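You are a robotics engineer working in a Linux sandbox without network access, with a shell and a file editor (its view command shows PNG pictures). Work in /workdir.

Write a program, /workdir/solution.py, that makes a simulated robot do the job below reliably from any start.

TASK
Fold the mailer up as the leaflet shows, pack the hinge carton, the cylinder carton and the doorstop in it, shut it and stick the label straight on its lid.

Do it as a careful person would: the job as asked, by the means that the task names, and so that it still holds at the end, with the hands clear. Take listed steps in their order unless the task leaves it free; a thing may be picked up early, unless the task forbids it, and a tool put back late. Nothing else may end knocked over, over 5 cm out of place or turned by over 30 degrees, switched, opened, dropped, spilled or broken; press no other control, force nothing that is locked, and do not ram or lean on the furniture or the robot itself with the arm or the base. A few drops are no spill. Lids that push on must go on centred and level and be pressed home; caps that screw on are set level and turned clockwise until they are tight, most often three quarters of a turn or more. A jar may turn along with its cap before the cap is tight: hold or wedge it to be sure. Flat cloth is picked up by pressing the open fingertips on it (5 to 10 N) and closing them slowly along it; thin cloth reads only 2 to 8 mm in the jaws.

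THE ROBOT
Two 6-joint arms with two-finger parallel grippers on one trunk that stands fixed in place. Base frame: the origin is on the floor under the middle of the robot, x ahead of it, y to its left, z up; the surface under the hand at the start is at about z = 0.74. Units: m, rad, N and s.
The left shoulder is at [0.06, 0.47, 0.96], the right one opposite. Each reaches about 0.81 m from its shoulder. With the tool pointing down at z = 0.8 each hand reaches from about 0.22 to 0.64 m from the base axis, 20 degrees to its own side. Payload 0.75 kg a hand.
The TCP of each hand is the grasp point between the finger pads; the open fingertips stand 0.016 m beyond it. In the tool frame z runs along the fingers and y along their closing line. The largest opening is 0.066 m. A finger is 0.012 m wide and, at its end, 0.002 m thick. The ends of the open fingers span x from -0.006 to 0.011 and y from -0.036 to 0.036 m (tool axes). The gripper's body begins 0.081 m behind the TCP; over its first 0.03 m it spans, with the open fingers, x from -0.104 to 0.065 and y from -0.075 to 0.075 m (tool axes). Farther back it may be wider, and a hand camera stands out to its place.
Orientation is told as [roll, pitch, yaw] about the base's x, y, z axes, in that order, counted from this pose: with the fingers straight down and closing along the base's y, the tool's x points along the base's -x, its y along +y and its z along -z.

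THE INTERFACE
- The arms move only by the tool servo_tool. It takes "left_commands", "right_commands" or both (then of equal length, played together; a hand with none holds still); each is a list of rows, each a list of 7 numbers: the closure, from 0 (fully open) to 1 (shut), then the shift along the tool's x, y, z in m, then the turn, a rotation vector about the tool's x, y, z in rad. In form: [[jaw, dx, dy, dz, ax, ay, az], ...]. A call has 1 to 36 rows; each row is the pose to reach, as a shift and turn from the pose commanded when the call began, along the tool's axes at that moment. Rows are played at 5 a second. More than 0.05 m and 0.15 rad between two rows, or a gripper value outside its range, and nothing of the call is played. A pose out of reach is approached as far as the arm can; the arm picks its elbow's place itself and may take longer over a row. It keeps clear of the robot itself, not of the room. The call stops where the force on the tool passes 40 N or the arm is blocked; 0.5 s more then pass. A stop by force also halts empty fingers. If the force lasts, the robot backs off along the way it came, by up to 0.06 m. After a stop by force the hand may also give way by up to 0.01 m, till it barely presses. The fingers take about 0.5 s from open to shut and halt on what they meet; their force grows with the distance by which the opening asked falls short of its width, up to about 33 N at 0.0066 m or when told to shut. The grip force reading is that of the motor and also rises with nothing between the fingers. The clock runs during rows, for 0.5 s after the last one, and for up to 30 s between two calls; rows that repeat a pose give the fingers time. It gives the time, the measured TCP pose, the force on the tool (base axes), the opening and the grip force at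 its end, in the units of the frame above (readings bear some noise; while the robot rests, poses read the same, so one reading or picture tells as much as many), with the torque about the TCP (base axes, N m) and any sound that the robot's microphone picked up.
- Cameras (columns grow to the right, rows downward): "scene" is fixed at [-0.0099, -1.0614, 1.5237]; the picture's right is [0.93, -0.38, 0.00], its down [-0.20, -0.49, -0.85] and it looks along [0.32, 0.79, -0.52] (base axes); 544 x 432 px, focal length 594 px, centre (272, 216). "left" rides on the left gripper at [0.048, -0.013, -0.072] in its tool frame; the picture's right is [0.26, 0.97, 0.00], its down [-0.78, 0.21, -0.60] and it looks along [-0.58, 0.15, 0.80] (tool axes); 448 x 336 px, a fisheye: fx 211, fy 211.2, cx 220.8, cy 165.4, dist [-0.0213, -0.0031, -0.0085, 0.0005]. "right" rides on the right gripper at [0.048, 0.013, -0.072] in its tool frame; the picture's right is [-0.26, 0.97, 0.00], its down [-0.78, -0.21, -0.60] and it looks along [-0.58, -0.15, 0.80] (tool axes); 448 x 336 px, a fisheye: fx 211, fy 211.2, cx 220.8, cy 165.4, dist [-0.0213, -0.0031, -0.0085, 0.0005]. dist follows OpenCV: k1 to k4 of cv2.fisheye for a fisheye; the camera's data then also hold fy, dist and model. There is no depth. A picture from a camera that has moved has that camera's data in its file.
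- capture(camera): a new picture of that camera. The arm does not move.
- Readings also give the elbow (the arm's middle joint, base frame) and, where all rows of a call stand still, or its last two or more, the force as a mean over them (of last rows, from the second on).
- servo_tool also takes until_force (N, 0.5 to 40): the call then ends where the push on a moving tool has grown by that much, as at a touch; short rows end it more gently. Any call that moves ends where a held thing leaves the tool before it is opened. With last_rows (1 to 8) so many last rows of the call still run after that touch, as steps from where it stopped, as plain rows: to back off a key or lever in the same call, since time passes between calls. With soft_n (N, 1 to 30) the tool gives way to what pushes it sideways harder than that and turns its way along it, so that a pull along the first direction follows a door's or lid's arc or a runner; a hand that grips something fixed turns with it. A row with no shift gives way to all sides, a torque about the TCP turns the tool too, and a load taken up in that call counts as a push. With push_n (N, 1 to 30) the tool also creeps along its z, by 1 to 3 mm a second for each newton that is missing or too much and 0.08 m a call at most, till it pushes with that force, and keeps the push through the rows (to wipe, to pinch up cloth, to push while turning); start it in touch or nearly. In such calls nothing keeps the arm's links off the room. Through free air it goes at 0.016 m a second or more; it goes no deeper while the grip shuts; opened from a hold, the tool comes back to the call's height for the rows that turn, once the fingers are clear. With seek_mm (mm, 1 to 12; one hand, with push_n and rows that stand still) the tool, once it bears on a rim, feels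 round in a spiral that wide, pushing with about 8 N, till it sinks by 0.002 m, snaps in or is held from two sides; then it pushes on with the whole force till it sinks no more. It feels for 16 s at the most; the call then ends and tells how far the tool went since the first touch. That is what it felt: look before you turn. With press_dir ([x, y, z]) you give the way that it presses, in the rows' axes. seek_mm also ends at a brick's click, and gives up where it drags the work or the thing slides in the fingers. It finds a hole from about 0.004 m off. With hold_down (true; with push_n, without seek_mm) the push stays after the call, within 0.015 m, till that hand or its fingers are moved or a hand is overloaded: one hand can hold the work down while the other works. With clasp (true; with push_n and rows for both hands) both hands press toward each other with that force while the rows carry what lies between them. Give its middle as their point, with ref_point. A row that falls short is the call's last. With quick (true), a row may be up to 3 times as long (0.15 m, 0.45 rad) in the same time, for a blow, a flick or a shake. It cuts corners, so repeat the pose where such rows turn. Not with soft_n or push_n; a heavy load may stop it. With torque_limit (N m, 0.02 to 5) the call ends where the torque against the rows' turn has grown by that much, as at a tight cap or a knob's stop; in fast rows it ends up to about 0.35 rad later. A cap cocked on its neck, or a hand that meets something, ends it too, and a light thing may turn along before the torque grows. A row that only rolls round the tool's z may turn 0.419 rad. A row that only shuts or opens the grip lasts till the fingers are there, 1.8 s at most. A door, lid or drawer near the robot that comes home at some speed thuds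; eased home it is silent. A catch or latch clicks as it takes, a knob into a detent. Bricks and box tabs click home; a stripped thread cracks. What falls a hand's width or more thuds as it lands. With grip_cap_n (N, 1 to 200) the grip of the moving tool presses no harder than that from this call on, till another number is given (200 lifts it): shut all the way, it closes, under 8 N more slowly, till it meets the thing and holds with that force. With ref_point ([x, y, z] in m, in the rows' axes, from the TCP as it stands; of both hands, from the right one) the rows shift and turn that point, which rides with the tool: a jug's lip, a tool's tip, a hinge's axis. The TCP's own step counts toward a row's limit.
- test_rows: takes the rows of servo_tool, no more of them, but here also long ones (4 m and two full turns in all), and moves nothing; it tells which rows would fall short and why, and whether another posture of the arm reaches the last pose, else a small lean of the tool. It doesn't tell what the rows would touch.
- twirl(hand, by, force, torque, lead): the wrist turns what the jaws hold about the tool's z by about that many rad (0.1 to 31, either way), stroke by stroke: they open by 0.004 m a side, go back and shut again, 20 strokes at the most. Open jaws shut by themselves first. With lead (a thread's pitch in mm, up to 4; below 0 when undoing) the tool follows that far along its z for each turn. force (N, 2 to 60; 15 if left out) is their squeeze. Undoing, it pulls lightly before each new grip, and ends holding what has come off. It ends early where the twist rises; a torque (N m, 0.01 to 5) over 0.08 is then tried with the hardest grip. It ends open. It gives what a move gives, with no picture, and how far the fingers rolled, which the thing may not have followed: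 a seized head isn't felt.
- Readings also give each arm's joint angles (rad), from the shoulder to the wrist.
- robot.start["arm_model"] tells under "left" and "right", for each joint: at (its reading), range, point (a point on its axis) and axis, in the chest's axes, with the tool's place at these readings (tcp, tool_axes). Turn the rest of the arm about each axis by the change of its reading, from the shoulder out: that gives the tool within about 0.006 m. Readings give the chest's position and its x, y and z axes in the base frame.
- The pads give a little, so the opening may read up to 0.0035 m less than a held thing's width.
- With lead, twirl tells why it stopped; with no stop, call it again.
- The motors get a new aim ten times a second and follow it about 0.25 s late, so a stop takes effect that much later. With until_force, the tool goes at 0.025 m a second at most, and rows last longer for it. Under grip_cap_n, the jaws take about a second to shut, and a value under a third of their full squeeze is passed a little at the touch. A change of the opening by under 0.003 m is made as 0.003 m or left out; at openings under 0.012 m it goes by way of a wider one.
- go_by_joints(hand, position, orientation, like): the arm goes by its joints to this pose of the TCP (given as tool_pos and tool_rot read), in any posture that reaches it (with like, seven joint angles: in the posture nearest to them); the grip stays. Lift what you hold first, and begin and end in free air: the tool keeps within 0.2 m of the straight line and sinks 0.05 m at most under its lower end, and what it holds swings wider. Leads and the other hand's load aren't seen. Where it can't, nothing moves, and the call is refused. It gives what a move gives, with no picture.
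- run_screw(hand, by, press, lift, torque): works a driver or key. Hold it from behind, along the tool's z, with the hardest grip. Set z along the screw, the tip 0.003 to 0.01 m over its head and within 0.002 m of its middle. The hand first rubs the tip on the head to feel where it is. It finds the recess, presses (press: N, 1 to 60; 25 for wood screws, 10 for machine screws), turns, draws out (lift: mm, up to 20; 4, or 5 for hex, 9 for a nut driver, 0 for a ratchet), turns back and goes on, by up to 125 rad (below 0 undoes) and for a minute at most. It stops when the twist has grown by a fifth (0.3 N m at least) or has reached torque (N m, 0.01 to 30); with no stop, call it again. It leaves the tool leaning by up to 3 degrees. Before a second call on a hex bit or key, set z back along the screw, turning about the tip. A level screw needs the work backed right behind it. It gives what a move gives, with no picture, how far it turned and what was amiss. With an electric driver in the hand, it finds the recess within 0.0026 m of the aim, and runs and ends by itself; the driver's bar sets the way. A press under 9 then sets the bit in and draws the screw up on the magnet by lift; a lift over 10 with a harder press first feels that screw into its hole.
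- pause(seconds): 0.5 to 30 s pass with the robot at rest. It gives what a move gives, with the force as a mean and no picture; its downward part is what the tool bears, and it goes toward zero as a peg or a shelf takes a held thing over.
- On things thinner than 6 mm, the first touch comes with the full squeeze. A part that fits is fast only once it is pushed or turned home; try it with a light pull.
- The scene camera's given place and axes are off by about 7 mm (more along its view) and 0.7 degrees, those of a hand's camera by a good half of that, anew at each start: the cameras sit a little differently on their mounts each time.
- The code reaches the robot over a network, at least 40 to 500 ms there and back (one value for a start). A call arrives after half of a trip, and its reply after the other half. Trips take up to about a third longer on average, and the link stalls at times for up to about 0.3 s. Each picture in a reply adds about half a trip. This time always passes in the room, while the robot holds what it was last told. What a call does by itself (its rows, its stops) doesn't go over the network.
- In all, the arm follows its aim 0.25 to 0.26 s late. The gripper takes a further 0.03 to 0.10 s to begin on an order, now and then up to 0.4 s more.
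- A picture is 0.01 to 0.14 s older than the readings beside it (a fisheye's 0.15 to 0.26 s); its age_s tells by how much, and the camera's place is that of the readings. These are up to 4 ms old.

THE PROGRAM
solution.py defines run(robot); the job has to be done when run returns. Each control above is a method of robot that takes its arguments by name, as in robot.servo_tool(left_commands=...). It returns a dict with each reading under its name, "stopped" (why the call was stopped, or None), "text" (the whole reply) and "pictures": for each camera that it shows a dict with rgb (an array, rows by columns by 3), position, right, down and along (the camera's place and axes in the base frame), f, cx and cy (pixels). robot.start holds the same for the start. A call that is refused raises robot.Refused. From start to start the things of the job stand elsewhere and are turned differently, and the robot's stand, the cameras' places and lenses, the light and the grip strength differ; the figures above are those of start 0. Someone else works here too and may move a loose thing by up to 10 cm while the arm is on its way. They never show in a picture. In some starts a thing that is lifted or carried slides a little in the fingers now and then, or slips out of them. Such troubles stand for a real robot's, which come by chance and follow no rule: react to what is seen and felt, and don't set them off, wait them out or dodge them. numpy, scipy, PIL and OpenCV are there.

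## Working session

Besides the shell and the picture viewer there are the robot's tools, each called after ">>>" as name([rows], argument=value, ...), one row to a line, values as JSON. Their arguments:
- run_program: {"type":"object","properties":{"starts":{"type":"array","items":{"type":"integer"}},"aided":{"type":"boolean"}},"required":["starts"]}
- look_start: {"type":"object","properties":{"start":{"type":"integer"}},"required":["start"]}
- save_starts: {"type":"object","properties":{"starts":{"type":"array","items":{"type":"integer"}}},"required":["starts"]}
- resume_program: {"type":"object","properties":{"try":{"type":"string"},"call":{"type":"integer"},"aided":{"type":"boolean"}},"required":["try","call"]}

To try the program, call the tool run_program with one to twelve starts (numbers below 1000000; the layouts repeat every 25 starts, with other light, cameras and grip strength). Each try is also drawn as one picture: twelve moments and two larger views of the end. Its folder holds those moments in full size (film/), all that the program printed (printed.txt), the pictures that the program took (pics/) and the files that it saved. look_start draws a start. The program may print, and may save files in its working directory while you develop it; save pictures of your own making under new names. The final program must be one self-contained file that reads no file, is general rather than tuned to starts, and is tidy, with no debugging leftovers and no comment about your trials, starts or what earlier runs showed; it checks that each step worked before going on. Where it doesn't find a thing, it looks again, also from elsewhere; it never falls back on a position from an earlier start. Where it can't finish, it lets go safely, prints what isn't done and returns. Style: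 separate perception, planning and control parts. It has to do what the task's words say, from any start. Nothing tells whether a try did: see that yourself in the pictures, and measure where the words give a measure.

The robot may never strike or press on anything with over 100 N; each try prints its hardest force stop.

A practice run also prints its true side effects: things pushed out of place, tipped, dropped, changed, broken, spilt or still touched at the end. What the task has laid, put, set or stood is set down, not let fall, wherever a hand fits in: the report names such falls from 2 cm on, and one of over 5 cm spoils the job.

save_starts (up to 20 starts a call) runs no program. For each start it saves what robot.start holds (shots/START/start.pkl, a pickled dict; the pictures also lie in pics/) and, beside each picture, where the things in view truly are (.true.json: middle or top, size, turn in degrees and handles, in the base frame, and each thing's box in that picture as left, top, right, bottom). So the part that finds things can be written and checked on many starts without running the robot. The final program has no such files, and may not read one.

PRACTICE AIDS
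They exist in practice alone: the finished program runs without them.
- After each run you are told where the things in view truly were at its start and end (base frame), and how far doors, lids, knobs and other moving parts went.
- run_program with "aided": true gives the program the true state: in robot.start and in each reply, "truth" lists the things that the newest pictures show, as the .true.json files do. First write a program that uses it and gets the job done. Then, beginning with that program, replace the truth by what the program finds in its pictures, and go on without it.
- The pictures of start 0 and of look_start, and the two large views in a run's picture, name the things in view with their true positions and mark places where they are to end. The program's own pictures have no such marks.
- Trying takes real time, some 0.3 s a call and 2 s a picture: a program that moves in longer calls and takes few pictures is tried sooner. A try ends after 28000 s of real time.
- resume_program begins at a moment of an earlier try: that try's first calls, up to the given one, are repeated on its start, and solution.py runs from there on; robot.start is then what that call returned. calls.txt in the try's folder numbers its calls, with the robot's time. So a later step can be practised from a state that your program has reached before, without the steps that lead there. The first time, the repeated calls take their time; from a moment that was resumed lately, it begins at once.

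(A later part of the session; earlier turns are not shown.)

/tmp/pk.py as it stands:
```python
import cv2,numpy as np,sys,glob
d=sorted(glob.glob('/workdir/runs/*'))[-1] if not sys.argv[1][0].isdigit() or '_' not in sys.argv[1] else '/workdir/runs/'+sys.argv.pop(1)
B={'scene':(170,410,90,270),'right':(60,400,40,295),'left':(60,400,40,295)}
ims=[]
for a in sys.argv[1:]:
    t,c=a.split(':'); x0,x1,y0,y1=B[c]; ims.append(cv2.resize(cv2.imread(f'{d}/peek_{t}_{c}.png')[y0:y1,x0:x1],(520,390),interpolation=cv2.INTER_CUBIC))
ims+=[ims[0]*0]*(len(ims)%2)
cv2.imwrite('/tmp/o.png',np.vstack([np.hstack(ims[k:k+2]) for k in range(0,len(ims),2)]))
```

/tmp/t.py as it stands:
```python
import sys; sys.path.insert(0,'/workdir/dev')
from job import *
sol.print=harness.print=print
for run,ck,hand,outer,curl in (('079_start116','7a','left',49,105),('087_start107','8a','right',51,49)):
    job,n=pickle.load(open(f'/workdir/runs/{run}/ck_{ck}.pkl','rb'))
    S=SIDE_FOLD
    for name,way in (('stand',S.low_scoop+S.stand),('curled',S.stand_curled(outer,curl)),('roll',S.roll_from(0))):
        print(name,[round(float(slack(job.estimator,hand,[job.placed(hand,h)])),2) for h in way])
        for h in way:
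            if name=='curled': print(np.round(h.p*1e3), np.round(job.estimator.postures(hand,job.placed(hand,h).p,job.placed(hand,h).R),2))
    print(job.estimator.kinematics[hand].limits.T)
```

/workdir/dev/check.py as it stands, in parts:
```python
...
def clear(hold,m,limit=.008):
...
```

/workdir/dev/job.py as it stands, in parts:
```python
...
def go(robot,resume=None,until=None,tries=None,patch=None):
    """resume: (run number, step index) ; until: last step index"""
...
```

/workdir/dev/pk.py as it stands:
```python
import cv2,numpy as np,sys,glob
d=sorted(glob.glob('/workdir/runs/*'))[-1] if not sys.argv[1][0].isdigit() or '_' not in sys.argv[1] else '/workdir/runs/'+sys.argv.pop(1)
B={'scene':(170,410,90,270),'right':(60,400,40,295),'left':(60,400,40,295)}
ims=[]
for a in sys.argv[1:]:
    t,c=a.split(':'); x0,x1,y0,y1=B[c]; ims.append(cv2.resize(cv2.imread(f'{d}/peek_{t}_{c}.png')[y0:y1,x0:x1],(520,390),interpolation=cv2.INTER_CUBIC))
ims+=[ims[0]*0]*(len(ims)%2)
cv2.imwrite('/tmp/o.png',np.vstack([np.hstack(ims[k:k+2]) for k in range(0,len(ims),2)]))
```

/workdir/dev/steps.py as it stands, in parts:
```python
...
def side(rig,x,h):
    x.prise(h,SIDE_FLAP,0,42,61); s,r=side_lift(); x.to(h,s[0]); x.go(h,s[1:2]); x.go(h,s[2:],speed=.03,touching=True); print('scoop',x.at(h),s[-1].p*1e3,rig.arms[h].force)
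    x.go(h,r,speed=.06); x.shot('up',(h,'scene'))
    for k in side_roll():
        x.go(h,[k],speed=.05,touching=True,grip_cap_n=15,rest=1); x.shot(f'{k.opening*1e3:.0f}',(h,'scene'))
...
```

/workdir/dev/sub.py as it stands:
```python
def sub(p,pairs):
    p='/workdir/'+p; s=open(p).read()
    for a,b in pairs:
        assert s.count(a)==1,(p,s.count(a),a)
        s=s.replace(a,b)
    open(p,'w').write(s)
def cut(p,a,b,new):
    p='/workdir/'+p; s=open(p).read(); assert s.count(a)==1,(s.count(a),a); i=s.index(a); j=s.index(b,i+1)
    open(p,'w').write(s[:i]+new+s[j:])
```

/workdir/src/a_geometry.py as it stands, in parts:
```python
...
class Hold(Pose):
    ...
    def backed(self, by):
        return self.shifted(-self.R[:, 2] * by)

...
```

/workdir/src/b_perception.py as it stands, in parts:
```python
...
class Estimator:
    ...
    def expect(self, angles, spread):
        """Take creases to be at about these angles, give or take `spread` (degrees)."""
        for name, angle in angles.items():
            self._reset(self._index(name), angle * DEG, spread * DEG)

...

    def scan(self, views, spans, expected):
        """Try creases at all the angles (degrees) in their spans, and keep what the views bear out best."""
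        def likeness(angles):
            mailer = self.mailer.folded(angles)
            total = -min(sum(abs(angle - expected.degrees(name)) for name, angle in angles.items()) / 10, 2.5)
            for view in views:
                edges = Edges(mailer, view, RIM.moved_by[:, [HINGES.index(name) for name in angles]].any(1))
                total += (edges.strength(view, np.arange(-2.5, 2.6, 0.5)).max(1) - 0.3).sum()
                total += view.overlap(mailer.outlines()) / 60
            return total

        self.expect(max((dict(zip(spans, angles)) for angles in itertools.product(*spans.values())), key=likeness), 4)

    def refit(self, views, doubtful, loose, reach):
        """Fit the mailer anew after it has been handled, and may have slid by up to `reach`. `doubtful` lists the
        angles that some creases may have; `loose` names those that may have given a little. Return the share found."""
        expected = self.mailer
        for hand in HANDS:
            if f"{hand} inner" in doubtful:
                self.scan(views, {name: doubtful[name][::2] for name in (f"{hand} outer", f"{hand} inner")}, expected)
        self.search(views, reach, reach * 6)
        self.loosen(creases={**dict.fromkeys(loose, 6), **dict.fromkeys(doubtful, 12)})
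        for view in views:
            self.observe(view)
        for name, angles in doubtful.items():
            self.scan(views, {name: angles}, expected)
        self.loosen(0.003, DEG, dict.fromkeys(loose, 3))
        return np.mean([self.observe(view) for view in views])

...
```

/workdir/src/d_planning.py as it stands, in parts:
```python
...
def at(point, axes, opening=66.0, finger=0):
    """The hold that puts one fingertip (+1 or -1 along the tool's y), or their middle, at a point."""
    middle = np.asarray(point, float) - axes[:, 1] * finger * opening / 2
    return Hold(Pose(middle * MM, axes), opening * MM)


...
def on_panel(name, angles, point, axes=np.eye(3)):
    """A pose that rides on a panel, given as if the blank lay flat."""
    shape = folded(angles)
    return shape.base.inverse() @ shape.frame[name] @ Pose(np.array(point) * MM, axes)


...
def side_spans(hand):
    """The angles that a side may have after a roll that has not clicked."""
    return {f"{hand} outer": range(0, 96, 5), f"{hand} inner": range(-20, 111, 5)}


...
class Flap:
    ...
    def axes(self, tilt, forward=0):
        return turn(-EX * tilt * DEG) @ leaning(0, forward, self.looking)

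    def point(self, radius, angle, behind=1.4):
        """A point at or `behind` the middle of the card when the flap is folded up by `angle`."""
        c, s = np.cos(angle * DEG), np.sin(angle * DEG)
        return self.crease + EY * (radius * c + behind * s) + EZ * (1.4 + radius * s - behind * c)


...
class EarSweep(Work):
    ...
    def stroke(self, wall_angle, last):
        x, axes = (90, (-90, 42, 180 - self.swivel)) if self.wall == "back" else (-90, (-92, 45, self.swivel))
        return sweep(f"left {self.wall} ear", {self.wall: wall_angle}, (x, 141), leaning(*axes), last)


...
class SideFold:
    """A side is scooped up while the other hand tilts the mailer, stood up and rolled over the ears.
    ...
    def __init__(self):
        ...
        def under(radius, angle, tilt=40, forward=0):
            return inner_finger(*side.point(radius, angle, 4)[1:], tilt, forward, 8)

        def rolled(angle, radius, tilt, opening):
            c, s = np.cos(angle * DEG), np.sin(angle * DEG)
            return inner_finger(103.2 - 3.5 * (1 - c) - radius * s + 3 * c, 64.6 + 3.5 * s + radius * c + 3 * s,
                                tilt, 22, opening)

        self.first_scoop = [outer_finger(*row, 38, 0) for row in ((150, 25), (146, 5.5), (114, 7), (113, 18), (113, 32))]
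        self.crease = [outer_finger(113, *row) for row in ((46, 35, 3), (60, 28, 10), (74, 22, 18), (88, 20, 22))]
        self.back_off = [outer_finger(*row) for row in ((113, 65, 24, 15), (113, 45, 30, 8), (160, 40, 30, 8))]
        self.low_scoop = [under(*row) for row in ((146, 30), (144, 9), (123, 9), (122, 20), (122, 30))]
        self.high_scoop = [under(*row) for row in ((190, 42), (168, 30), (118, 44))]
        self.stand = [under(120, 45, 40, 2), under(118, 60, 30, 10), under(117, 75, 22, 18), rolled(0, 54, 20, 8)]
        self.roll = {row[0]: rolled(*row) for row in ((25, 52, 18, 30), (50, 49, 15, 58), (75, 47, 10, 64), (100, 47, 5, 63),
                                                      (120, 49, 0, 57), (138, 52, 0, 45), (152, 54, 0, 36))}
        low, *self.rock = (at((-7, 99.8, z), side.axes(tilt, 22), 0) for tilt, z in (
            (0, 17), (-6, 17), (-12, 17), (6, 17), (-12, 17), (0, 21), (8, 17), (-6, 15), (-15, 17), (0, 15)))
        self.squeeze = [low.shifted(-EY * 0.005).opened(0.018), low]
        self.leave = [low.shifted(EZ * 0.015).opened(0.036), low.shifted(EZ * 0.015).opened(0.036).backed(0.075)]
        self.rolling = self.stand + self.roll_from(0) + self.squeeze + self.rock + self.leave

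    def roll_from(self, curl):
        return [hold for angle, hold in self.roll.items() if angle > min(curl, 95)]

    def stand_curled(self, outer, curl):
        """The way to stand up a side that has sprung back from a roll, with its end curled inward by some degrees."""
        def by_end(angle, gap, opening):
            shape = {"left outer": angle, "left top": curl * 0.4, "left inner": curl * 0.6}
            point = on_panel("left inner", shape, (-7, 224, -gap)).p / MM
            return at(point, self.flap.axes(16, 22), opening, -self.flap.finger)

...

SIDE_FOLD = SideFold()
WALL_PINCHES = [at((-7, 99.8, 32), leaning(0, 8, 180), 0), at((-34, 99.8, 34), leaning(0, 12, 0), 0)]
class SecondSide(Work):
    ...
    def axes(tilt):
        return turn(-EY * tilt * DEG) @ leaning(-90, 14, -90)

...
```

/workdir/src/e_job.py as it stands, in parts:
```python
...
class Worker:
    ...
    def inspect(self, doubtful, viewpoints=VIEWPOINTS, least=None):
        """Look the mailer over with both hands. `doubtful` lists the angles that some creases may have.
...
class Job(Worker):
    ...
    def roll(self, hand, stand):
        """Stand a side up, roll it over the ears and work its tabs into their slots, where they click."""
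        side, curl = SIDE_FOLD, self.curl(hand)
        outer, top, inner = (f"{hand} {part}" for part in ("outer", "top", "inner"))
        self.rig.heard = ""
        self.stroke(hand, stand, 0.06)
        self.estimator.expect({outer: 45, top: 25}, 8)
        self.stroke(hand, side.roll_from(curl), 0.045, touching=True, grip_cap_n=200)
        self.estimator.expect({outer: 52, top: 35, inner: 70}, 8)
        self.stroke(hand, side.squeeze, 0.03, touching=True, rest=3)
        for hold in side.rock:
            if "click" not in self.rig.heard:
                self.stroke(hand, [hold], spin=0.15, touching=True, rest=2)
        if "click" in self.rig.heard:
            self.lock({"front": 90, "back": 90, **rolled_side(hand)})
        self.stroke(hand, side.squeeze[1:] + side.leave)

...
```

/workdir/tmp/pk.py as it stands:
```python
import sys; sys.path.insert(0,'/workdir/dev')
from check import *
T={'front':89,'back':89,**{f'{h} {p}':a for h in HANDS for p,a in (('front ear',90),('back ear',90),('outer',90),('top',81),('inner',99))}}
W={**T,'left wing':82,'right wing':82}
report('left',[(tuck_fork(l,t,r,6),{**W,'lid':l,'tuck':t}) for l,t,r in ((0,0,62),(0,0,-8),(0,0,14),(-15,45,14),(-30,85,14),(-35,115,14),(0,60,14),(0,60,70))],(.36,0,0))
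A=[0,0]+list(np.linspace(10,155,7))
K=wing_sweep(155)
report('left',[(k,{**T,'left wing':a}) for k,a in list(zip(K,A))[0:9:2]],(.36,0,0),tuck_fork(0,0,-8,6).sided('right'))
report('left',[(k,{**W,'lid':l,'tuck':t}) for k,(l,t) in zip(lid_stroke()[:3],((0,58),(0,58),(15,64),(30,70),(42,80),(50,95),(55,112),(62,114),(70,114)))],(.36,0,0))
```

>>> resume_program(try="087_start107", call=291, aided=true)

```text
start 107: the program ran to its end; ended at 775 s after 51 calls; force stops 0; side effects: order box right side is still touched; order box right inner is still touched; order box left side is still touched; order box left inner is still touched; picture: runs/091_start107/film.png
truly, at the start (base frame, m): mailer middle [0.297, -0.042, 0.741], turned -75.0 degrees; hinge carton middle [0.471, 0.396, 0.749], turned 76.0 degrees; mailer inside top [0.301, -0.041, 0.743], turned -75.0 degrees; cylinder carton middle [0.511, 0.268, 0.75], turned 108.0 degrees; doorstop middle [0.329, 0.341, 0.75], turned 13.0 degrees; label middle [0.364, -0.396, 0.815], turned -65.0 degrees; mailer right outer wall middle [0.333, -0.173, 0.741], turned to 0.0 degrees (shut 90.0, open 0.0); mailer right back ear middle [0.419, -0.141, 0.741], turned to 0.0 degrees (shut 90.0, open 0.0); mailer back wall middle [0.387, -0.018, 0.741], turned to -0.0 degrees (shut 90.0, open 0.0); mailer right wall top middle [0.342, -0.206, 0.741], turned to 0.0 degrees (shut 90.0, open 0.0); mailer right front ear middle [0.242, -0.19, 0.741], turned to -0.0 degrees (shut 90.0, open 0.0); mailer right inner wall middle [0.351, -0.239, 0.741], turned to 0.0 degrees (shut 90.0, open 0.0); mailer front wall middle [0.207, -0.067, 0.741], turned to 0.0 degrees (shut 90.0, open 0.0); mailer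 left lid wing middle [0.445, 0.118, 0.741], turned to 0.0 degrees (shut 90.0, open 0.0); mailer left inner wall middle [0.243, 0.154, 0.741], turned to 0.0 degrees (shut 90.0, open 0.0); mailer left back ear middle [0.351, 0.105, 0.741], turned to 0.0 degrees (shut 90.0, open 0.0)
truly, at the end (base frame, m): mailer middle [0.351, -0.006, 0.741], turned -91.0 degrees; hinge carton middle [0.471, 0.396, 0.749], turned 76.0 degrees; mailer inside top [0.355, -0.006, 0.743], turned -91.0 degrees; cylinder carton middle [0.6, 0.301, 0.75], turned -61.0 degrees; doorstop middle [0.329, 0.341, 0.75], turned 13.0 degrees; label middle [0.364, -0.396, 0.815], turned -65.0 degrees; mailer left inner wall middle [0.352, 0.091, 0.774], turned to 98.0 degrees (shut 90.0, open 0.0); mailer left outer wall middle [0.352, 0.098, 0.773], turned to 89.7 degrees (shut 90.0, open 0.0); mailer left wall top middle [0.352, 0.094, 0.805], turned to 82.4 degrees (shut 90.0, open 0.0); mailer right inner wall middle [0.35, -0.071, 0.805], turned to 7.1 degrees (shut 90.0, open 0.0); mailer right wall top middle [0.35, -0.105, 0.805], turned to 83.1 degrees (shut 90.0, open 0.0); mailer left back ear middle [0.388, 0.094, 0.773], turned to 89.5 degrees (shut 90.0, open 0.0); mailer right outer wall middle [0.35, -0.109, 0.773], turned to 90.4 degrees (shut 90.0, open 0.0); mailer right front ear middle [0.314, -0.105, 0.773], turned to 90.1 degrees (shut 90.0, open 0.0); mailer right back ear middle [0.385, -0.106, 0.773], turned to 90.1 degrees (shut 90.0, open 0.0); mailer right lid wing middle [0.417, -0.122, 0.865], turned to 0.4 degrees (shut 90.0, open 0.0)
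truly, parts that move: mailer right outer wall turns from 90 (shut) to 0 (open) degrees: 0 at the start, 0 to 90.4 on the way, 90.4 at the end; mailer right back ear turns from 90 (shut) to 0 (open) degrees: 0 at the start, 0 to 90.1 on the way, 90.1 at the end; mailer back wall turns from 90 (shut) to 0 (open) degrees: -0 at the start, -0 to 87.4 on the way, 87.4 at the end; mailer right wall top turns from 90 (shut) to 0 (open) degrees: 0 at the start, 0 to 86.4 on the way, 83.1 at the end; mailer right front ear turns from 90 (shut) to 0 (open) degrees: -0 at the start, -0 to 90.1 on the way, 90.1 at the end; mailer right inner wall turns from 90 (shut) to 0 (open) degrees: 0 at the start, 0 to 8.2 on the way, 7.1 at the end; mailer front wall turns from 90 (shut) to 0 (open) degrees: 0 at the start, 0 to 87.6 on the way, 87.6 at the end; mailer left lid wing turns from 90 (shut) to 0 (open) degrees: 0 at the start, 0 to 1 on the way, 1 at the end
until
```

```bash
cd /workdir; d=$(ls -d runs/* | tail -1); echo $d; cat $d/log.txt | grep -v "pinch_front\|idle\|release_wall\|pinch_wall" | cut -c1-200 | tail -17; python dev/pk.py 3:right 4:right 5:right 6:right
```

```text
runs/091_start107
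    314 roll_right_side:600<attempt:191 l at[-2. 99. 32.] off[ 4. -0.  2.] o8.4 Fz8
== mark 8s call 314
    315 roll_right_side:601<attempt:191 r at[  -6. -150.  108.] off[ 1. -0. -0.] o20.0 Fz2
  PEEK 0 ([0.352, -0.007, 0.742], -1.0, 0) Li=98 Lo=90 Ltop=82 Ri=1 LbE=90 Rtop=48 Ro=50 RfE=86 f=88 b=88
    319 roll_right_side:601<attempt:191 r at[  -7. -119.  109.] off[ 0.  1. -0.] o19.9 Fz-0
  PEEK 1 ([0.352, -0.007, 0.742], -1.0, 0) Li=98 Lo=90 Ltop=82 Ri=1 LbE=90 Rtop=52 Ro=63 RfE=87 RbE=87 LfE=90 f=88 b=88
    323 roll_right_side:601<attempt:191 r at[  -6. -104.  107.] off[1. 1. 1.] o34.6 Fz0
  PEEK 2 ([0.352, -0.006, 0.742], -1.0, 0) Li=98 Lo=90 Ltop=82 LfE=90 Ri=2 LbE=90 Rtop=55 Ro=72 RfE=88 f=88 b=88
    327 roll_right_side:601<attempt:191 r at[ -6. -93.  98.] off[ 1. -1.  0.] o54.5 Fz3
  PEEK 3 ([0.351, -0.006, 0.742], -1.0, 0) Li=98 Lo=90 Ltop=82 LfE=90 Ri=3 LbE=90 Rtop=62 Ro=78 RfE=88 f=88 b=88
    331 roll_right_side:601<attempt:191 r at[ -6. -86.  79.] off[1. 2. 2.] o63.6 Fz2
  PEEK 4 ([0.351, -0.006, 0.742], -1.0, 0) Li=98 Lo=90 Ltop=82 Ri=7 LfE=90 Rtop=80 LbE=90 Ro=78 RfE=88 RbE=88 f=88 b=88
    335 roll_right_side:601<attempt:191 r at[ -5. -78.  69.] off[2. 6. 9.] o63.6 Fz12
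  PEEK 5 ([0.351, -0.006, 0.741], -1.0, 0) Li=98 Lo=90 Ri=8 Ltop=82 Rtop=86 LbE=90 Ro=83 RfE=89 RbE=89 f=88 b=88
    339 roll_right_side:601<attempt:191 r at[ -5. -72.  67.] off[ 2. 11. 21.] o57.5 Fz22
  PEEK 6 ([0.351, -0.006, 0.741], -1.0, 0) Li=98 Lo=90 Ltop=82 Ri=7 Rtop=83 LbE=90 Ro=90 RfE=90 RbE=90 f=88 b=88
== end until call 342 t=773 real 91
```

View /tmp/o.png

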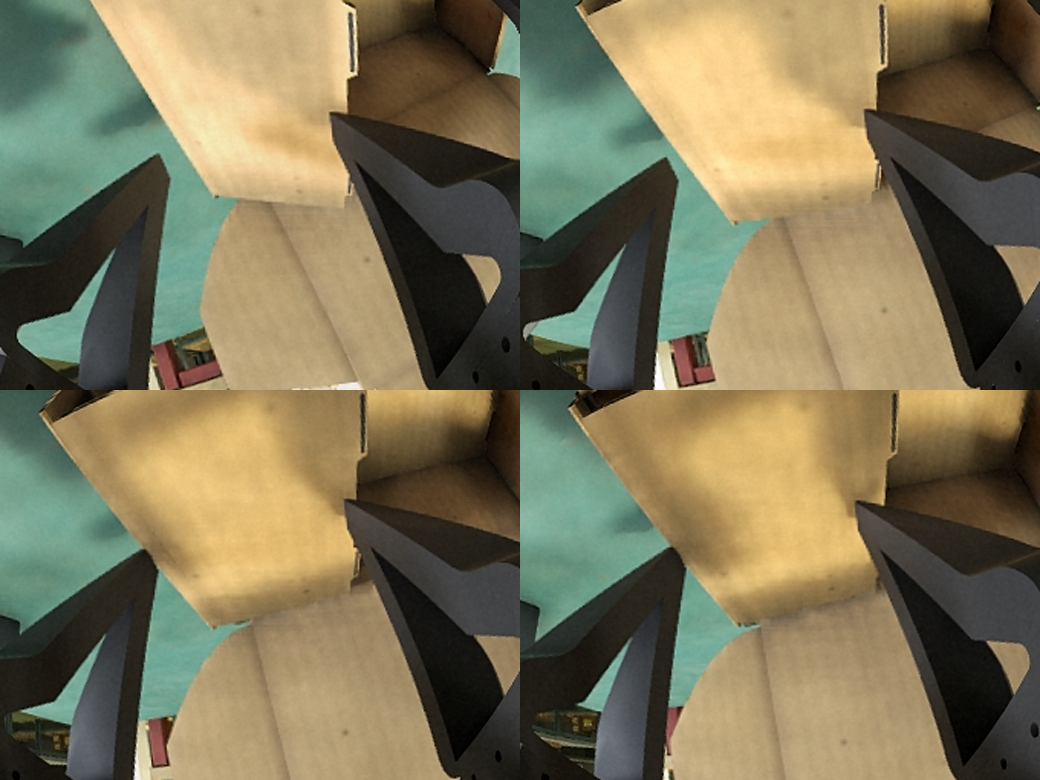

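```bash
cd /workdir; python - <<'EOF'
import sys; sys.path.insert(0,'dev')
from sub import *
sub('src/d_planning.py',[("under(117, 75, 22, 18), rolled(0, 54, 20, 8)]","under(114, 75, 22, 18), rolled(0, 42, 20, 8)]"),
("""((25, 52, 18, 30), (50, 49, 15, 58), (75, 47, 10, 64), (100, 47, 5, 63),
                                                      (120, 49, 0, 57), (138, 52, 0, 45), (152, 54, 0, 36))}""",
"""((25, 41, 18, 35), (50, 40, 15, 62), (75, 40, 10, 66), (100, 41, 5, 66),
                                                      (120, 47, 0, 59), (138, 52, 0, 45), (152, 54, 0, 36))}
        self.rejoin = rolled(112, 50, 5, 55)"""),
("if angle > min(curl, 95)]","if angle > (curl if curl < 75 else 125)]")])
cut('src/d_planning.py','        def by_end(angle, gap, opening):','SIDE_FOLD = SideFold()','''        side, angles = self.flap, np.linspace(outer, 88, 4)

        def by_end(angle, gap, opening):
            shape = {"left outer": angle, "left top": curl * 0.6, "left inner": curl * 0.4}
            return at(on_panel("left inner", shape, (-7, 208, -gap)).p / MM, side.axes(16, 22), opening, -side.finger)

        def by_wall(angle, gap, tilt, forward):
            return at(side.point(52, angle, gap) - EX * 7, side.axes(tilt, forward), 60, side.finger)

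        if curl < 75:
            holds = [by_end(*row) for row in zip(angles, (12, 2, 2, 2), (20, 20, 40, 62))]
        else:
            holds = [by_wall(*row) for row in zip(angles, (9, 2, 2, 2), (44, 34, 24, 15), (0, 7, 16, 22))] + [self.rejoin]
        return [holds[0].backed(0.05)] + holds


''')
sub('src/e_job.py',[("        self.stroke(hand, stand, 0.06)\n","        self.stroke(hand, stand, 0.06, touching=True)\n")])
sub('src/d_planning.py',[('''    return {f"{hand} outer": range(0, 96, 5), f"{hand} inner": range(-20, 111, 5)}''','''    return {f"{hand} outer": range(0, 96, 5), f"{hand} top": range(0, 86, 5), f"{hand} inner": range(0, 111, 5)}''')])
sub('src/b_perception.py',[('''                self.scan(views, {name: doubtful[name][::2] for name in (f"{hand} outer", f"{hand} inner")}, expected)
''','''                self.scan_side(views, hand, expected)
'''),
("""    def scan(self, views, spans, expected):
        \"\"\"Try creases at all the angles (degrees) in their spans, and keep what the views bear out best.\"\"\"
""","""    def scan(self, views, shapes, expected):
        \"\"\"Try some sets of angles (degrees) for creases, and keep the one that the views bear out best.\"\"\"
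"""),
("""        self.expect(max((dict(zip(spans, angles)) for angles in itertools.product(*spans.values())), key=likeness), 4)
""","""        self.expect(max(shapes, key=likeness), 4)

    def scan_side(self, views, hand, expected):
        \"\"\"Find how far a side stands up and how far its end is curled; the first crease of the curl gives first.\"\"\"
        self.scan(views, [{f"{hand} outer": outer, f"{hand} top": min(curl, top), f"{hand} inner": max(curl - top, 0)}
                          for outer in range(0, 91, 10) for curl in range(0, 181, 12) for top in [45 + (curl > 140) * 36]], expected)
"""),
("self.scan(views, {name: angles}, expected)","self.scan(views, [{name: angle} for angle in angles], expected)")])
sub('src/d_planning.py',[('''f"{hand} top": range(0, 86, 5), ''','')])
EOF
grep -n itertools src/*.py; cd /tmp; python t.py | grep "curled\|stand\|roll"; cd /workdir; cat > solution.py <<'EOF'
import sys; sys.path.insert(0,'/workdir/dev')
from job import *
def patch(job):
    job.tries.clear()
    if '107' in job.run: job.inspect(side_spans('right'))
def run(robot): go(robot,resume=[('079_start116','7a'),('087_start107','8')],until=8,tries=1,patch=patch)
EOF
```

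```text
src/a_geometry.py:10:import itertools
stand [1.0, 1.0, 1.0, 1.0, 1.0, 1.0, 1.0, 0.82, 0.86]
curled [1.0, 1.0, 1.0, 0.39, 1.0, 1.0]
roll [1.0, 1.0, 1.0, 1.0, 1.0, 1.0, 1.0]
stand [1.0, 1.0, 1.0, 1.0, 1.0, 1.0, 0.93, 0.71, 0.87]
curled [1.0, 0.75, 1.0, 1.0, 1.0]
roll [1.0, 1.0, 1.0, 1.0, 1.0, 1.0, 1.0]
```

>>> resume_program(try="079_start116", call=309, aided=true)

```text
start 116: the program ran to its end; ended at 675 s after 36 calls; force stops 0; side effects: none; picture: runs/092_start116/film.png
truly, at the start (base frame, m): mailer middle [0.311, 0.035, 0.741], turned -114.0 degrees; hinge carton middle [0.322, 0.289, 0.749], turned 54.0 degrees; mailer inside top [0.315, 0.034, 0.743], turned -114.0 degrees; cylinder carton middle [0.418, 0.362, 0.75], turned -95.0 degrees; doorstop middle [0.573, 0.141, 0.75], turned -104.0 degrees; label middle [0.56, -0.272, 0.815], turned -87.0 degrees; mailer right back ear middle [0.342, -0.119, 0.741], turned to 0.0 degrees (shut 90.0, open 0.0); mailer right outer wall middle [0.256, -0.088, 0.741], turned to 0.0 degrees (shut 90.0, open 0.0); mailer back wall middle [0.396, -0.003, 0.741], turned to -0.0 degrees (shut 90.0, open 0.0); mailer right wall top middle [0.241, -0.12, 0.741], turned to 0.0 degrees (shut 90.0, open 0.0); mailer left inner wall middle [0.395, 0.221, 0.741], turned to 0.0 degrees (shut 90.0, open 0.0); mailer right lid wing middle [0.433, -0.146, 0.741], turned to 0.0 degrees (shut 90.0, open 0.0); mailer left wall top middle [0.381, 0.19, 0.741], turned to 0.0 degrees (shut 90.0, open 0.0); mailer right inner wall middle [0.227, -0.151, 0.741], turned to 0.0 degrees (shut 90.0, open 0.0); mailer left outer wall middle [0.367, 0.158, 0.741], turned to 0.0 degrees (shut 90.0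, open 0.0); mailer lid middle [0.479, -0.041, 0.741], turned to -0.0 degrees (shut 90.0, open 0.0)
truly, at the end (base frame, m): mailer middle [0.382, 0.024, 0.741], turned -87.0 degrees; hinge carton middle [0.326, 0.458, 0.749], turned 1.0 degrees; mailer inside top [0.386, 0.024, 0.743], turned -87.0 degrees; cylinder carton middle [0.463, 0.459, 0.75], turned -180.0 degrees; doorstop middle [0.604, 0.31, 0.75], turned -15.0 degrees; label middle [0.56, -0.272, 0.815], turned -87.0 degrees; mailer left wall top middle [0.374, 0.167, 0.794], turned to 37.8 degrees (shut 90.0, open 0.0); mailer left inner wall middle [0.375, 0.138, 0.809], turned to 69.7 degrees (shut 90.0, open 0.0); mailer left lid wing middle [0.5, 0.146, 0.848], turned to 0.9 degrees (shut 90.0, open 0.0); mailer right inner wall middle [0.393, -0.18, 0.743], turned to 0.0 degrees (shut 90.0, open 0.0); mailer left outer wall middle [0.375, 0.147, 0.766], turned to 50.8 degrees (shut 90.0, open 0.0); mailer left back ear middle [0.429, 0.13, 0.781], turned to 82.8 degrees (shut 90.0, open 0.0); mailer left front ear middle [0.328, 0.125, 0.78], turned to 82.5 degrees (shut 90.0, open 0.0); mailer right wall top middle [0.391, -0.146, 0.742], turned to -0.0 degrees (shut 90.0, open 0.0); label feeder middle [0.603, -0.27, 0.777], turned -87.0 degrees; mailer right lid wing middle [0.513, -0.084, 0.848], turned to 0.5 degrees (shut 90.0, open 0.0)
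truly, parts that move: mailer right back ear turns from 90 (shut) to 0 (open) degrees: 0 at the start, 0 to 89.5 on the way, 79.5 at the end; mailer right outer wall turns from 90 (shut) to 0 (open) degrees: 0 at the start, 0 to 2.4 on the way, 0.7 at the end; mailer back wall turns from 90 (shut) to 0 (open) degrees: -0 at the start, -0 to 87.4 on the way, 59.1 at the end; mailer right wall top turns from 90 (shut) to 0 (open) degrees: 0 at the start, 0 to 0 on the way, -0 at the end; mailer left inner wall turns from 90 (shut) to 0 (open) degrees: 0 at the start, 0 to 118.9 on the way, 69.7 at the end; mailer right lid wing turns from 90 (shut) to 0 (open) degrees: 0 at the start, 0 to 0.5 on the way, 0.5 at the end; mailer left wall top turns from 90 (shut) to 0 (open) degrees: 0 at the start, 0 to 63.4 on the way, 37.8 at the end; mailer right inner wall turns from 90 (shut) to 0 (open) degrees: 0 at the start, 0 to 0 on the way, 0 at the end
FAILED at roll the left side
```

>>> resume_program(try="087_start107", call=291, aided=true)

```text
start 107: the program ran to its end; ended at 791 s after 43 calls; force stops 0; side effects: none; picture: runs/093_start107/film.png
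truly, at the start (base frame, m): mailer middle [0.297, -0.042, 0.741], turned -75.0 degrees; hinge carton middle [0.471, 0.396, 0.749], turned 76.0 degrees; mailer inside top [0.301, -0.041, 0.743], turned -75.0 degrees; cylinder carton middle [0.511, 0.268, 0.75], turned 108.0 degrees; doorstop middle [0.329, 0.341, 0.75], turned 13.0 degrees; label middle [0.364, -0.396, 0.815], turned -65.0 degrees; mailer right outer wall middle [0.333, -0.173, 0.741], turned to 0.0 degrees (shut 90.0, open 0.0); mailer right back ear middle [0.419, -0.141, 0.741], turned to 0.0 degrees (shut 90.0, open 0.0); mailer back wall middle [0.387, -0.018, 0.741], turned to -0.0 degrees (shut 90.0, open 0.0); mailer right wall top middle [0.342, -0.206, 0.741], turned to 0.0 degrees (shut 90.0, open 0.0); mailer right front ear middle [0.242, -0.19, 0.741], turned to -0.0 degrees (shut 90.0, open 0.0); mailer right inner wall middle [0.351, -0.239, 0.741], turned to 0.0 degrees (shut 90.0, open 0.0); mailer front wall middle [0.207, -0.067, 0.741], turned to 0.0 degrees (shut 90.0, open 0.0); mailer left lid wing middle [0.445, 0.118, 0.741], turned to 0.0 degrees (shut 90.0, open 0.0); mailer left inner wall middle [0.243, 0.154, 0.741], turned to 0.0 degrees (shut 90.0, open 0.0); mailer left back ear middle [0.351, 0.105, 0.741], turned to 0.0 degrees (shut 90.0, open 0.0)
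truly, at the end (base frame, m): mailer middle [0.356, -0.01, 0.741], turned -91.0 degrees; hinge carton middle [0.471, 0.396, 0.749], turned 76.0 degrees; mailer inside top [0.36, -0.01, 0.743], turned -91.0 degrees; cylinder carton middle [0.6, 0.301, 0.75], turned -61.0 degrees; doorstop middle [0.329, 0.341, 0.75], turned 13.0 degrees; label middle [0.364, -0.396, 0.815], turned -65.0 degrees; mailer right lid wing middle [0.418, -0.126, 0.865], turned to 0.4 degrees (shut 90.0, open 0.0); mailer left lid wing middle [0.422, 0.104, 0.865], turned to 1.0 degrees (shut 90.0, open 0.0); mailer right wall top middle [0.354, -0.11, 0.805], turned to 81.6 degrees (shut 90.0, open 0.0); mailer left wall top middle [0.358, 0.09, 0.805], turned to 82.4 degrees (shut 90.0, open 0.0); mailer left outer wall middle [0.358, 0.094, 0.773], turned to 89.6 degrees (shut 90.0, open 0.0); mailer right outer wall middle [0.354, -0.113, 0.773], turned to 89.6 degrees (shut 90.0, open 0.0); mailer left inner wall middle [0.358, 0.087, 0.774], turned to 96.9 degrees (shut 90.0, open 0.0); mailer right inner wall middle [0.354, -0.106, 0.774], turned to 97.7 degrees (shut 90.0, open 0.0); mailer tuck flap middle [0.422, -0.011, 0.952], turned to -0.0 degrees (shut 90.0, open 0.0); mailer lid middle [0.42, -0.011, 0.864], turned to -0.2 degrees (shut 90.0, open 0.0)
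truly, parts that move: mailer right outer wall turns from 90 (shut) to 0 (open) degrees: 0 at the start, 0 to 90.4 on the way, 89.6 at the end; mailer right back ear turns from 90 (shut) to 0 (open) degrees: 0 at the start, 0 to 90 on the way, 89.5 at the end; mailer back wall turns from 90 (shut) to 0 (open) degrees: -0 at the start, -0 to 87.5 on the way, 87.5 at the end; mailer right wall top turns from 90 (shut) to 0 (open) degrees: 0 at the start, 0 to 99.4 on the way, 81.6 at the end; mailer right front ear turns from 90 (shut) to 0 (open) degrees: -0 at the start, -0 to 90 on the way, 89.5 at the end; mailer right inner wall turns from 90 (shut) to 0 (open) degrees: 0 at the start, 0 to 108.4 on the way, 97.7 at the end; mailer front wall turns from 90 (shut) to 0 (open) degrees: 0 at the start, 0 to 88.9 on the way, 88.9 at the end; mailer left lid wing turns from 90 (shut) to 0 (open) degrees: 0 at the start, 0 to 1 on the way, 1 at the end
until
```

```bash
cd /workdir; for d in $(ls -d runs/* | tail -2); do echo $d; cat $d/log.txt | grep -v "pinch_front\|idle\|release_wall\|pinch_wall" | cut -c1-200 | head -22; done
```

```text
runs/092_start116
== 7 roll the left side call 309 t=592 real 0
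    316 clamp_walls:550<roll_left_side:574 l at[-62.  50.  36.] off[-0. -2.  2.] o2.4 Fz2
    318 clamp_walls:552<roll_left_side:574 r at[ -2. -71.  65.] off[ 8.  2. 14.] o57.1 Fz8
  [322] clamp_walls:556<roll_left_side:574 l 0.78 [385.  21.   2.] d[ 1. -2. -1.] f=89 b=88 lid=-2 LfE=82? LbE=83? Lo=51? Ltop=34/37 Li=72/68 RfE=87/84 RbE=86
    324 roll:518<roll_left_side:577 l at[-6. 79. 53.] off[1. 1. 3.] o54.7 Fz3
    325 roll:520<roll_left_side:577 l at[-7. 86. 22.] off[ 0. -1.  2.] o36.4 Fz4
    326 roll:522<roll_left_side:577 l at[-8. 95. 18.] off[-1. -4.  1.] o8.8 Fz0
    327 roll:525<roll_left_side:577 l at[-7. 96. 19.] off[-0. -3.  2.] o8.8 Fz3
    328 roll:525<roll_left_side:577 l at[-5. 97. 23.] off[ 2. -3.  6.] o11.2 Fz7
    329 roll:525<roll_left_side:577 l at[-9. 96. 16.] off[-2. -3. -1.] o9.2 Fz-1
    330 roll:525<roll_left_side:577 l at[-5. 98. 22.] off[ 2. -2.  5.] o11.1 Fz8
    331 roll:525<roll_left_side:577 l at[-9. 97. 19.] off[-2. -2. -2.] o8.3 Fz-6
    332 roll:525<roll_left_side:577 l at[-10.  97.  15.] off[-3. -2. -2.] o10.2 Fz-1
    333 roll:525<roll_left_side:577 l at[ -6. 100.  17.] off[1. 0. 2.] o8.8 Fz3
    334 roll:525<roll_left_side:577 l at[ -4. 102.  23.] off[3. 2. 5.] o13.9 Fz8
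    335 roll:525<roll_left_side:577 l at[-7. 98. 14.] off[ 0. -1. -1.] o8.3 Fz-1
  [343] roll_left_side:573<attempt:191 lr 0.65 0.75 [383.  22.   3.] d[ 1. -2. -0.] f=65 b=60 lid=-2 LfE=86/82 LbE=83 Lo=51 Ltop=42/38 Li=68 RfE=82/76 RbE=81
== end FAILED at roll the left side call 345 t=675 real 86
runs/093_start107
  [297]  lr 0.68 0.71 [347.   9.  -3.] d[-0.  4.  0.] lid=-3/0 RfE=87 RbE=91/88 Ro=49 Rtop=45/48 Ri=13/1!
== 8 roll the right side call 297 t=704 real 7
    304 tow:416<prepare:366 l at[-1. 84. 32.] off[ 1. -2.  0.] o8.4 Fz1
  [312] tow:419<prepare:366 lr 0.69 0.70 [356.  -6.  -1.] d[0. 4. 0.] lid=-2 RfE=88 RbE=91/87 Ro=49 Rtop=42/48 Ri=16/1!
  [318] roll_right_side:591<attempt:191 r 0.77 [355.  -7.  -0.] d[-1.  5.  1.] RfE=88? RbE=90? Ro=49? Rtop=39/47! Ri=19/1!
    320 roll_right_side:600<attempt:191 l at[-3. 98. 33.] off[ 4. -2.  3.] o8.4 Fz9
    321 roll:518<roll_right_side:601 r at[  -7. -106.   85.] off[ 0. -1.  1.] o62.4 Fz3
    322 roll:520<roll_right_side:601 r at[ -1. -86.  26.] off[6. 0. 6.] o35.0 Fz9
    323 roll:522<roll_right_side:601 r at[ -4. -98.  24.] off[3. 2. 7.] o8.5 Fz2
    324 roll:525<roll_right_side:601 r at[ -4. -98.  24.] off[3. 2. 7.] o8.9 Fz11
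  [325] heard: click, click
    325 roll:525<roll_right_side:601 r at[ -3. -99.  25.] off[4. 1. 8.] o11.4 Fz12
  [334] roll_right_side:589<attempt:191 lr 0.68 0.77 [357.  -6.  -1.] d[1. 4. 0.] lid=-2
== end until call 334 t=790 real 79
```

```bash
cd /workdir; python - <<'EOF'
import sys; sys.path.insert(0,'dev')
from sub import *
sub('src/d_planning.py',[("(6, 17), (-12, 17), (0, 21), (8, 17), (-6, 15), (-15, 17), (0, 15)))","(6, 17), (-12, 13), (8, 17), (-12, 7), (-18, 4), (0, 17), (-12, 4)))")])
sub('src/a_geometry.py',[("import itertools\n","")])
EOF
```

```text
(no output)
```

>>> resume_program(try="079_start116", call=309, aided=true)

```text
start 116: the program ran to its end; ended at 676 s after 36 calls; force stops 0; side effects: none; picture: runs/094_start116/film.png
truly, at the start (base frame, m): mailer middle [0.311, 0.035, 0.741], turned -114.0 degrees; hinge carton middle [0.322, 0.289, 0.749], turned 54.0 degrees; mailer inside top [0.315, 0.034, 0.743], turned -114.0 degrees; cylinder carton middle [0.418, 0.362, 0.75], turned -95.0 degrees; doorstop middle [0.573, 0.141, 0.75], turned -104.0 degrees; label middle [0.56, -0.272, 0.815], turned -87.0 degrees; mailer right back ear middle [0.342, -0.119, 0.741], turned to 0.0 degrees (shut 90.0, open 0.0); mailer right outer wall middle [0.256, -0.088, 0.741], turned to 0.0 degrees (shut 90.0, open 0.0); mailer back wall middle [0.396, -0.003, 0.741], turned to -0.0 degrees (shut 90.0, open 0.0); mailer right wall top middle [0.241, -0.12, 0.741], turned to 0.0 degrees (shut 90.0, open 0.0); mailer left inner wall middle [0.395, 0.221, 0.741], turned to 0.0 degrees (shut 90.0, open 0.0); mailer right lid wing middle [0.433, -0.146, 0.741], turned to 0.0 degrees (shut 90.0, open 0.0); mailer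 left wall top middle [0.381, 0.19, 0.741], turned to 0.0 degrees (shut 90.0, open 0.0); mailer right inner wall middle [0.227, -0.151, 0.741], turned to 0.0 degrees (shut 90.0, open 0.0); mailer left outer wall middle [0.367, 0.158, 0.741], turned to 0.0 degrees (shut 90.0, open 0.0); mailer lid middle [0.479, -0.041, 0.741], turned to -0.0 degrees (shut 90.0, open 0.0)
truly, at the end (base frame, m): mailer middle [0.375, 0.026, 0.741], turned -82.0 degrees; hinge carton middle [0.326, 0.458, 0.749], turned 1.0 degrees; mailer inside top [0.379, 0.027, 0.743], turned -82.0 degrees; cylinder carton middle [0.463, 0.459, 0.75], turned -180.0 degrees; doorstop middle [0.604, 0.31, 0.75], turned -15.0 degrees; label middle [0.56, -0.272, 0.815], turned -87.0 degrees; mailer left lid wing middle [0.483, 0.158, 0.848], turned to 0.9 degrees (shut 90.0, open 0.0); mailer left wall top middle [0.355, 0.168, 0.794], turned to 37.7 degrees (shut 90.0, open 0.0); mailer left inner wall middle [0.359, 0.139, 0.809], turned to 69.5 degrees (shut 90.0, open 0.0); mailer left outer wall middle [0.358, 0.148, 0.766], turned to 51.4 degrees (shut 90.0, open 0.0); mailer left back ear middle [0.413, 0.137, 0.781], turned to 82.3 degrees (shut 90.0, open 0.0); mailer right inner wall middle [0.404, -0.176, 0.743], turned to 0.0 degrees (shut 90.0, open 0.0); mailer left front ear middle [0.313, 0.122, 0.78], turned to 82.5 degrees (shut 90.0, open 0.0); mailer right wall top middle [0.399, -0.142, 0.742], turned to -0.0 degrees (shut 90.0, open 0.0); label feeder middle [0.603, -0.27, 0.777], turned -87.0 degrees; mailer right front ear middle [0.342, -0.088, 0.779], turned to 71.3 degrees (shut 90.0, open 0.0)
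truly, parts that move: mailer right back ear turns from 90 (shut) to 0 (open) degrees: 0 at the start, 0 to 89.2 on the way, 81.6 at the end; mailer right outer wall turns from 90 (shut) to 0 (open) degrees: 0 at the start, 0 to 1.7 on the way, 0.7 at the end; mailer back wall turns from 90 (shut) to 0 (open) degrees: -0 at the start, -0 to 87.1 on the way, 59.3 at the end; mailer right wall top turns from 90 (shut) to 0 (open) degrees: 0 at the start, 0 to 0 on the way, -0 at the end; mailer left inner wall turns from 90 (shut) to 0 (open) degrees: 0 at the start, 0 to 118.8 on the way, 69.5 at the end; mailer right lid wing turns from 90 (shut) to 0 (open) degrees: 0 at the start, 0 to 0.5 on the way, 0.5 at the end; mailer left wall top turns from 90 (shut) to 0 (open) degrees: 0 at the start, 0 to 63.7 on the way, 37.7 at the end; mailer right inner wall turns from 90 (shut) to 0 (open) degrees: 0 at the start, 0 to 0 on the way, 0 at the end
FAILED at roll the left side
```

```bash
cd /workdir; for d in $(ls -d runs/* | tail -1); do echo $d; cat $d/log.txt | grep -v "pinch_front\|idle\|release_wall\|pinch_wall" | cut -c1-200 | head -22; done
```

```text
runs/094_start116
== 7 roll the left side call 309 t=592 real 0
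    316 clamp_walls:550<roll_left_side:574 l at[-62.  51.  36.] off[-1. -1.  2.] o2.0 Fz3
    318 clamp_walls:552<roll_left_side:574 r at[ -2. -71.  64.] off[ 8.  2. 14.] o57.1 Fz7
  [322] clamp_walls:556<roll_left_side:574 l 0.79 [385.  22.   3.] d[ 2. -2. -0.] f=89 b=88 lid=-2 LfE=82? LbE=83? Lo=51? Ltop=34/37 Li=71/68 RfE=87 RbE=86/88
    324 roll:518<roll_left_side:577 l at[-6. 79. 52.] off[1. 1. 2.] o54.9 Fz3
    325 roll:520<roll_left_side:577 l at[-5. 87. 23.] off[2. 0. 3.] o36.0 Fz4
    326 roll:522<roll_left_side:577 l at[-8. 96. 18.] off[-1. -4.  1.] o8.5 Fz0
    327 roll:525<roll_left_side:577 l at[-7. 97. 20.] off[-0. -3.  3.] o9.0 Fz2
    328 roll:525<roll_left_side:577 l at[-5. 97. 23.] off[ 2. -3.  6.] o11.2 Fz7
    329 roll:525<roll_left_side:577 l at[-9. 97. 16.] off[-2. -3. -1.] o9.2 Fz-1
    330 roll:525<roll_left_side:577 l at[-5. 99. 18.] off[ 2. -1.  5.] o12.1 Fz7
    331 roll:525<roll_left_side:577 l at[-10.  99.  14.] off[-3. -1. -3.] o9.9 Fz-2
    332 roll:525<roll_left_side:577 l at[ -3. 102.  13.] off[4. 2. 6.] o13.6 Fz11
    333 roll:525<roll_left_side:577 l at[-1. 99. 13.] off[ 6. -1.  9.] o18.9 Fz12
    334 roll:525<roll_left_side:577 l at[-10.  97.  15.] off[-3. -3. -2.] o8.3 Fz-2
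    335 roll:525<roll_left_side:577 l at[-3. 97. 11.] off[ 4. -2.  7.] o12.8 Fz9
  [343] roll_left_side:573<attempt:191 lr 0.65 0.74 [377.  24.   8.] d[ 2. -2. -0.] f=65 b=60 lid=-3 LfE=86/82 LbE=82 Lo=51 Ltop=42/38 Li=69 RfE=85/71! RbE=84
== end FAILED at roll the left side call 345 t=676 real 81
```

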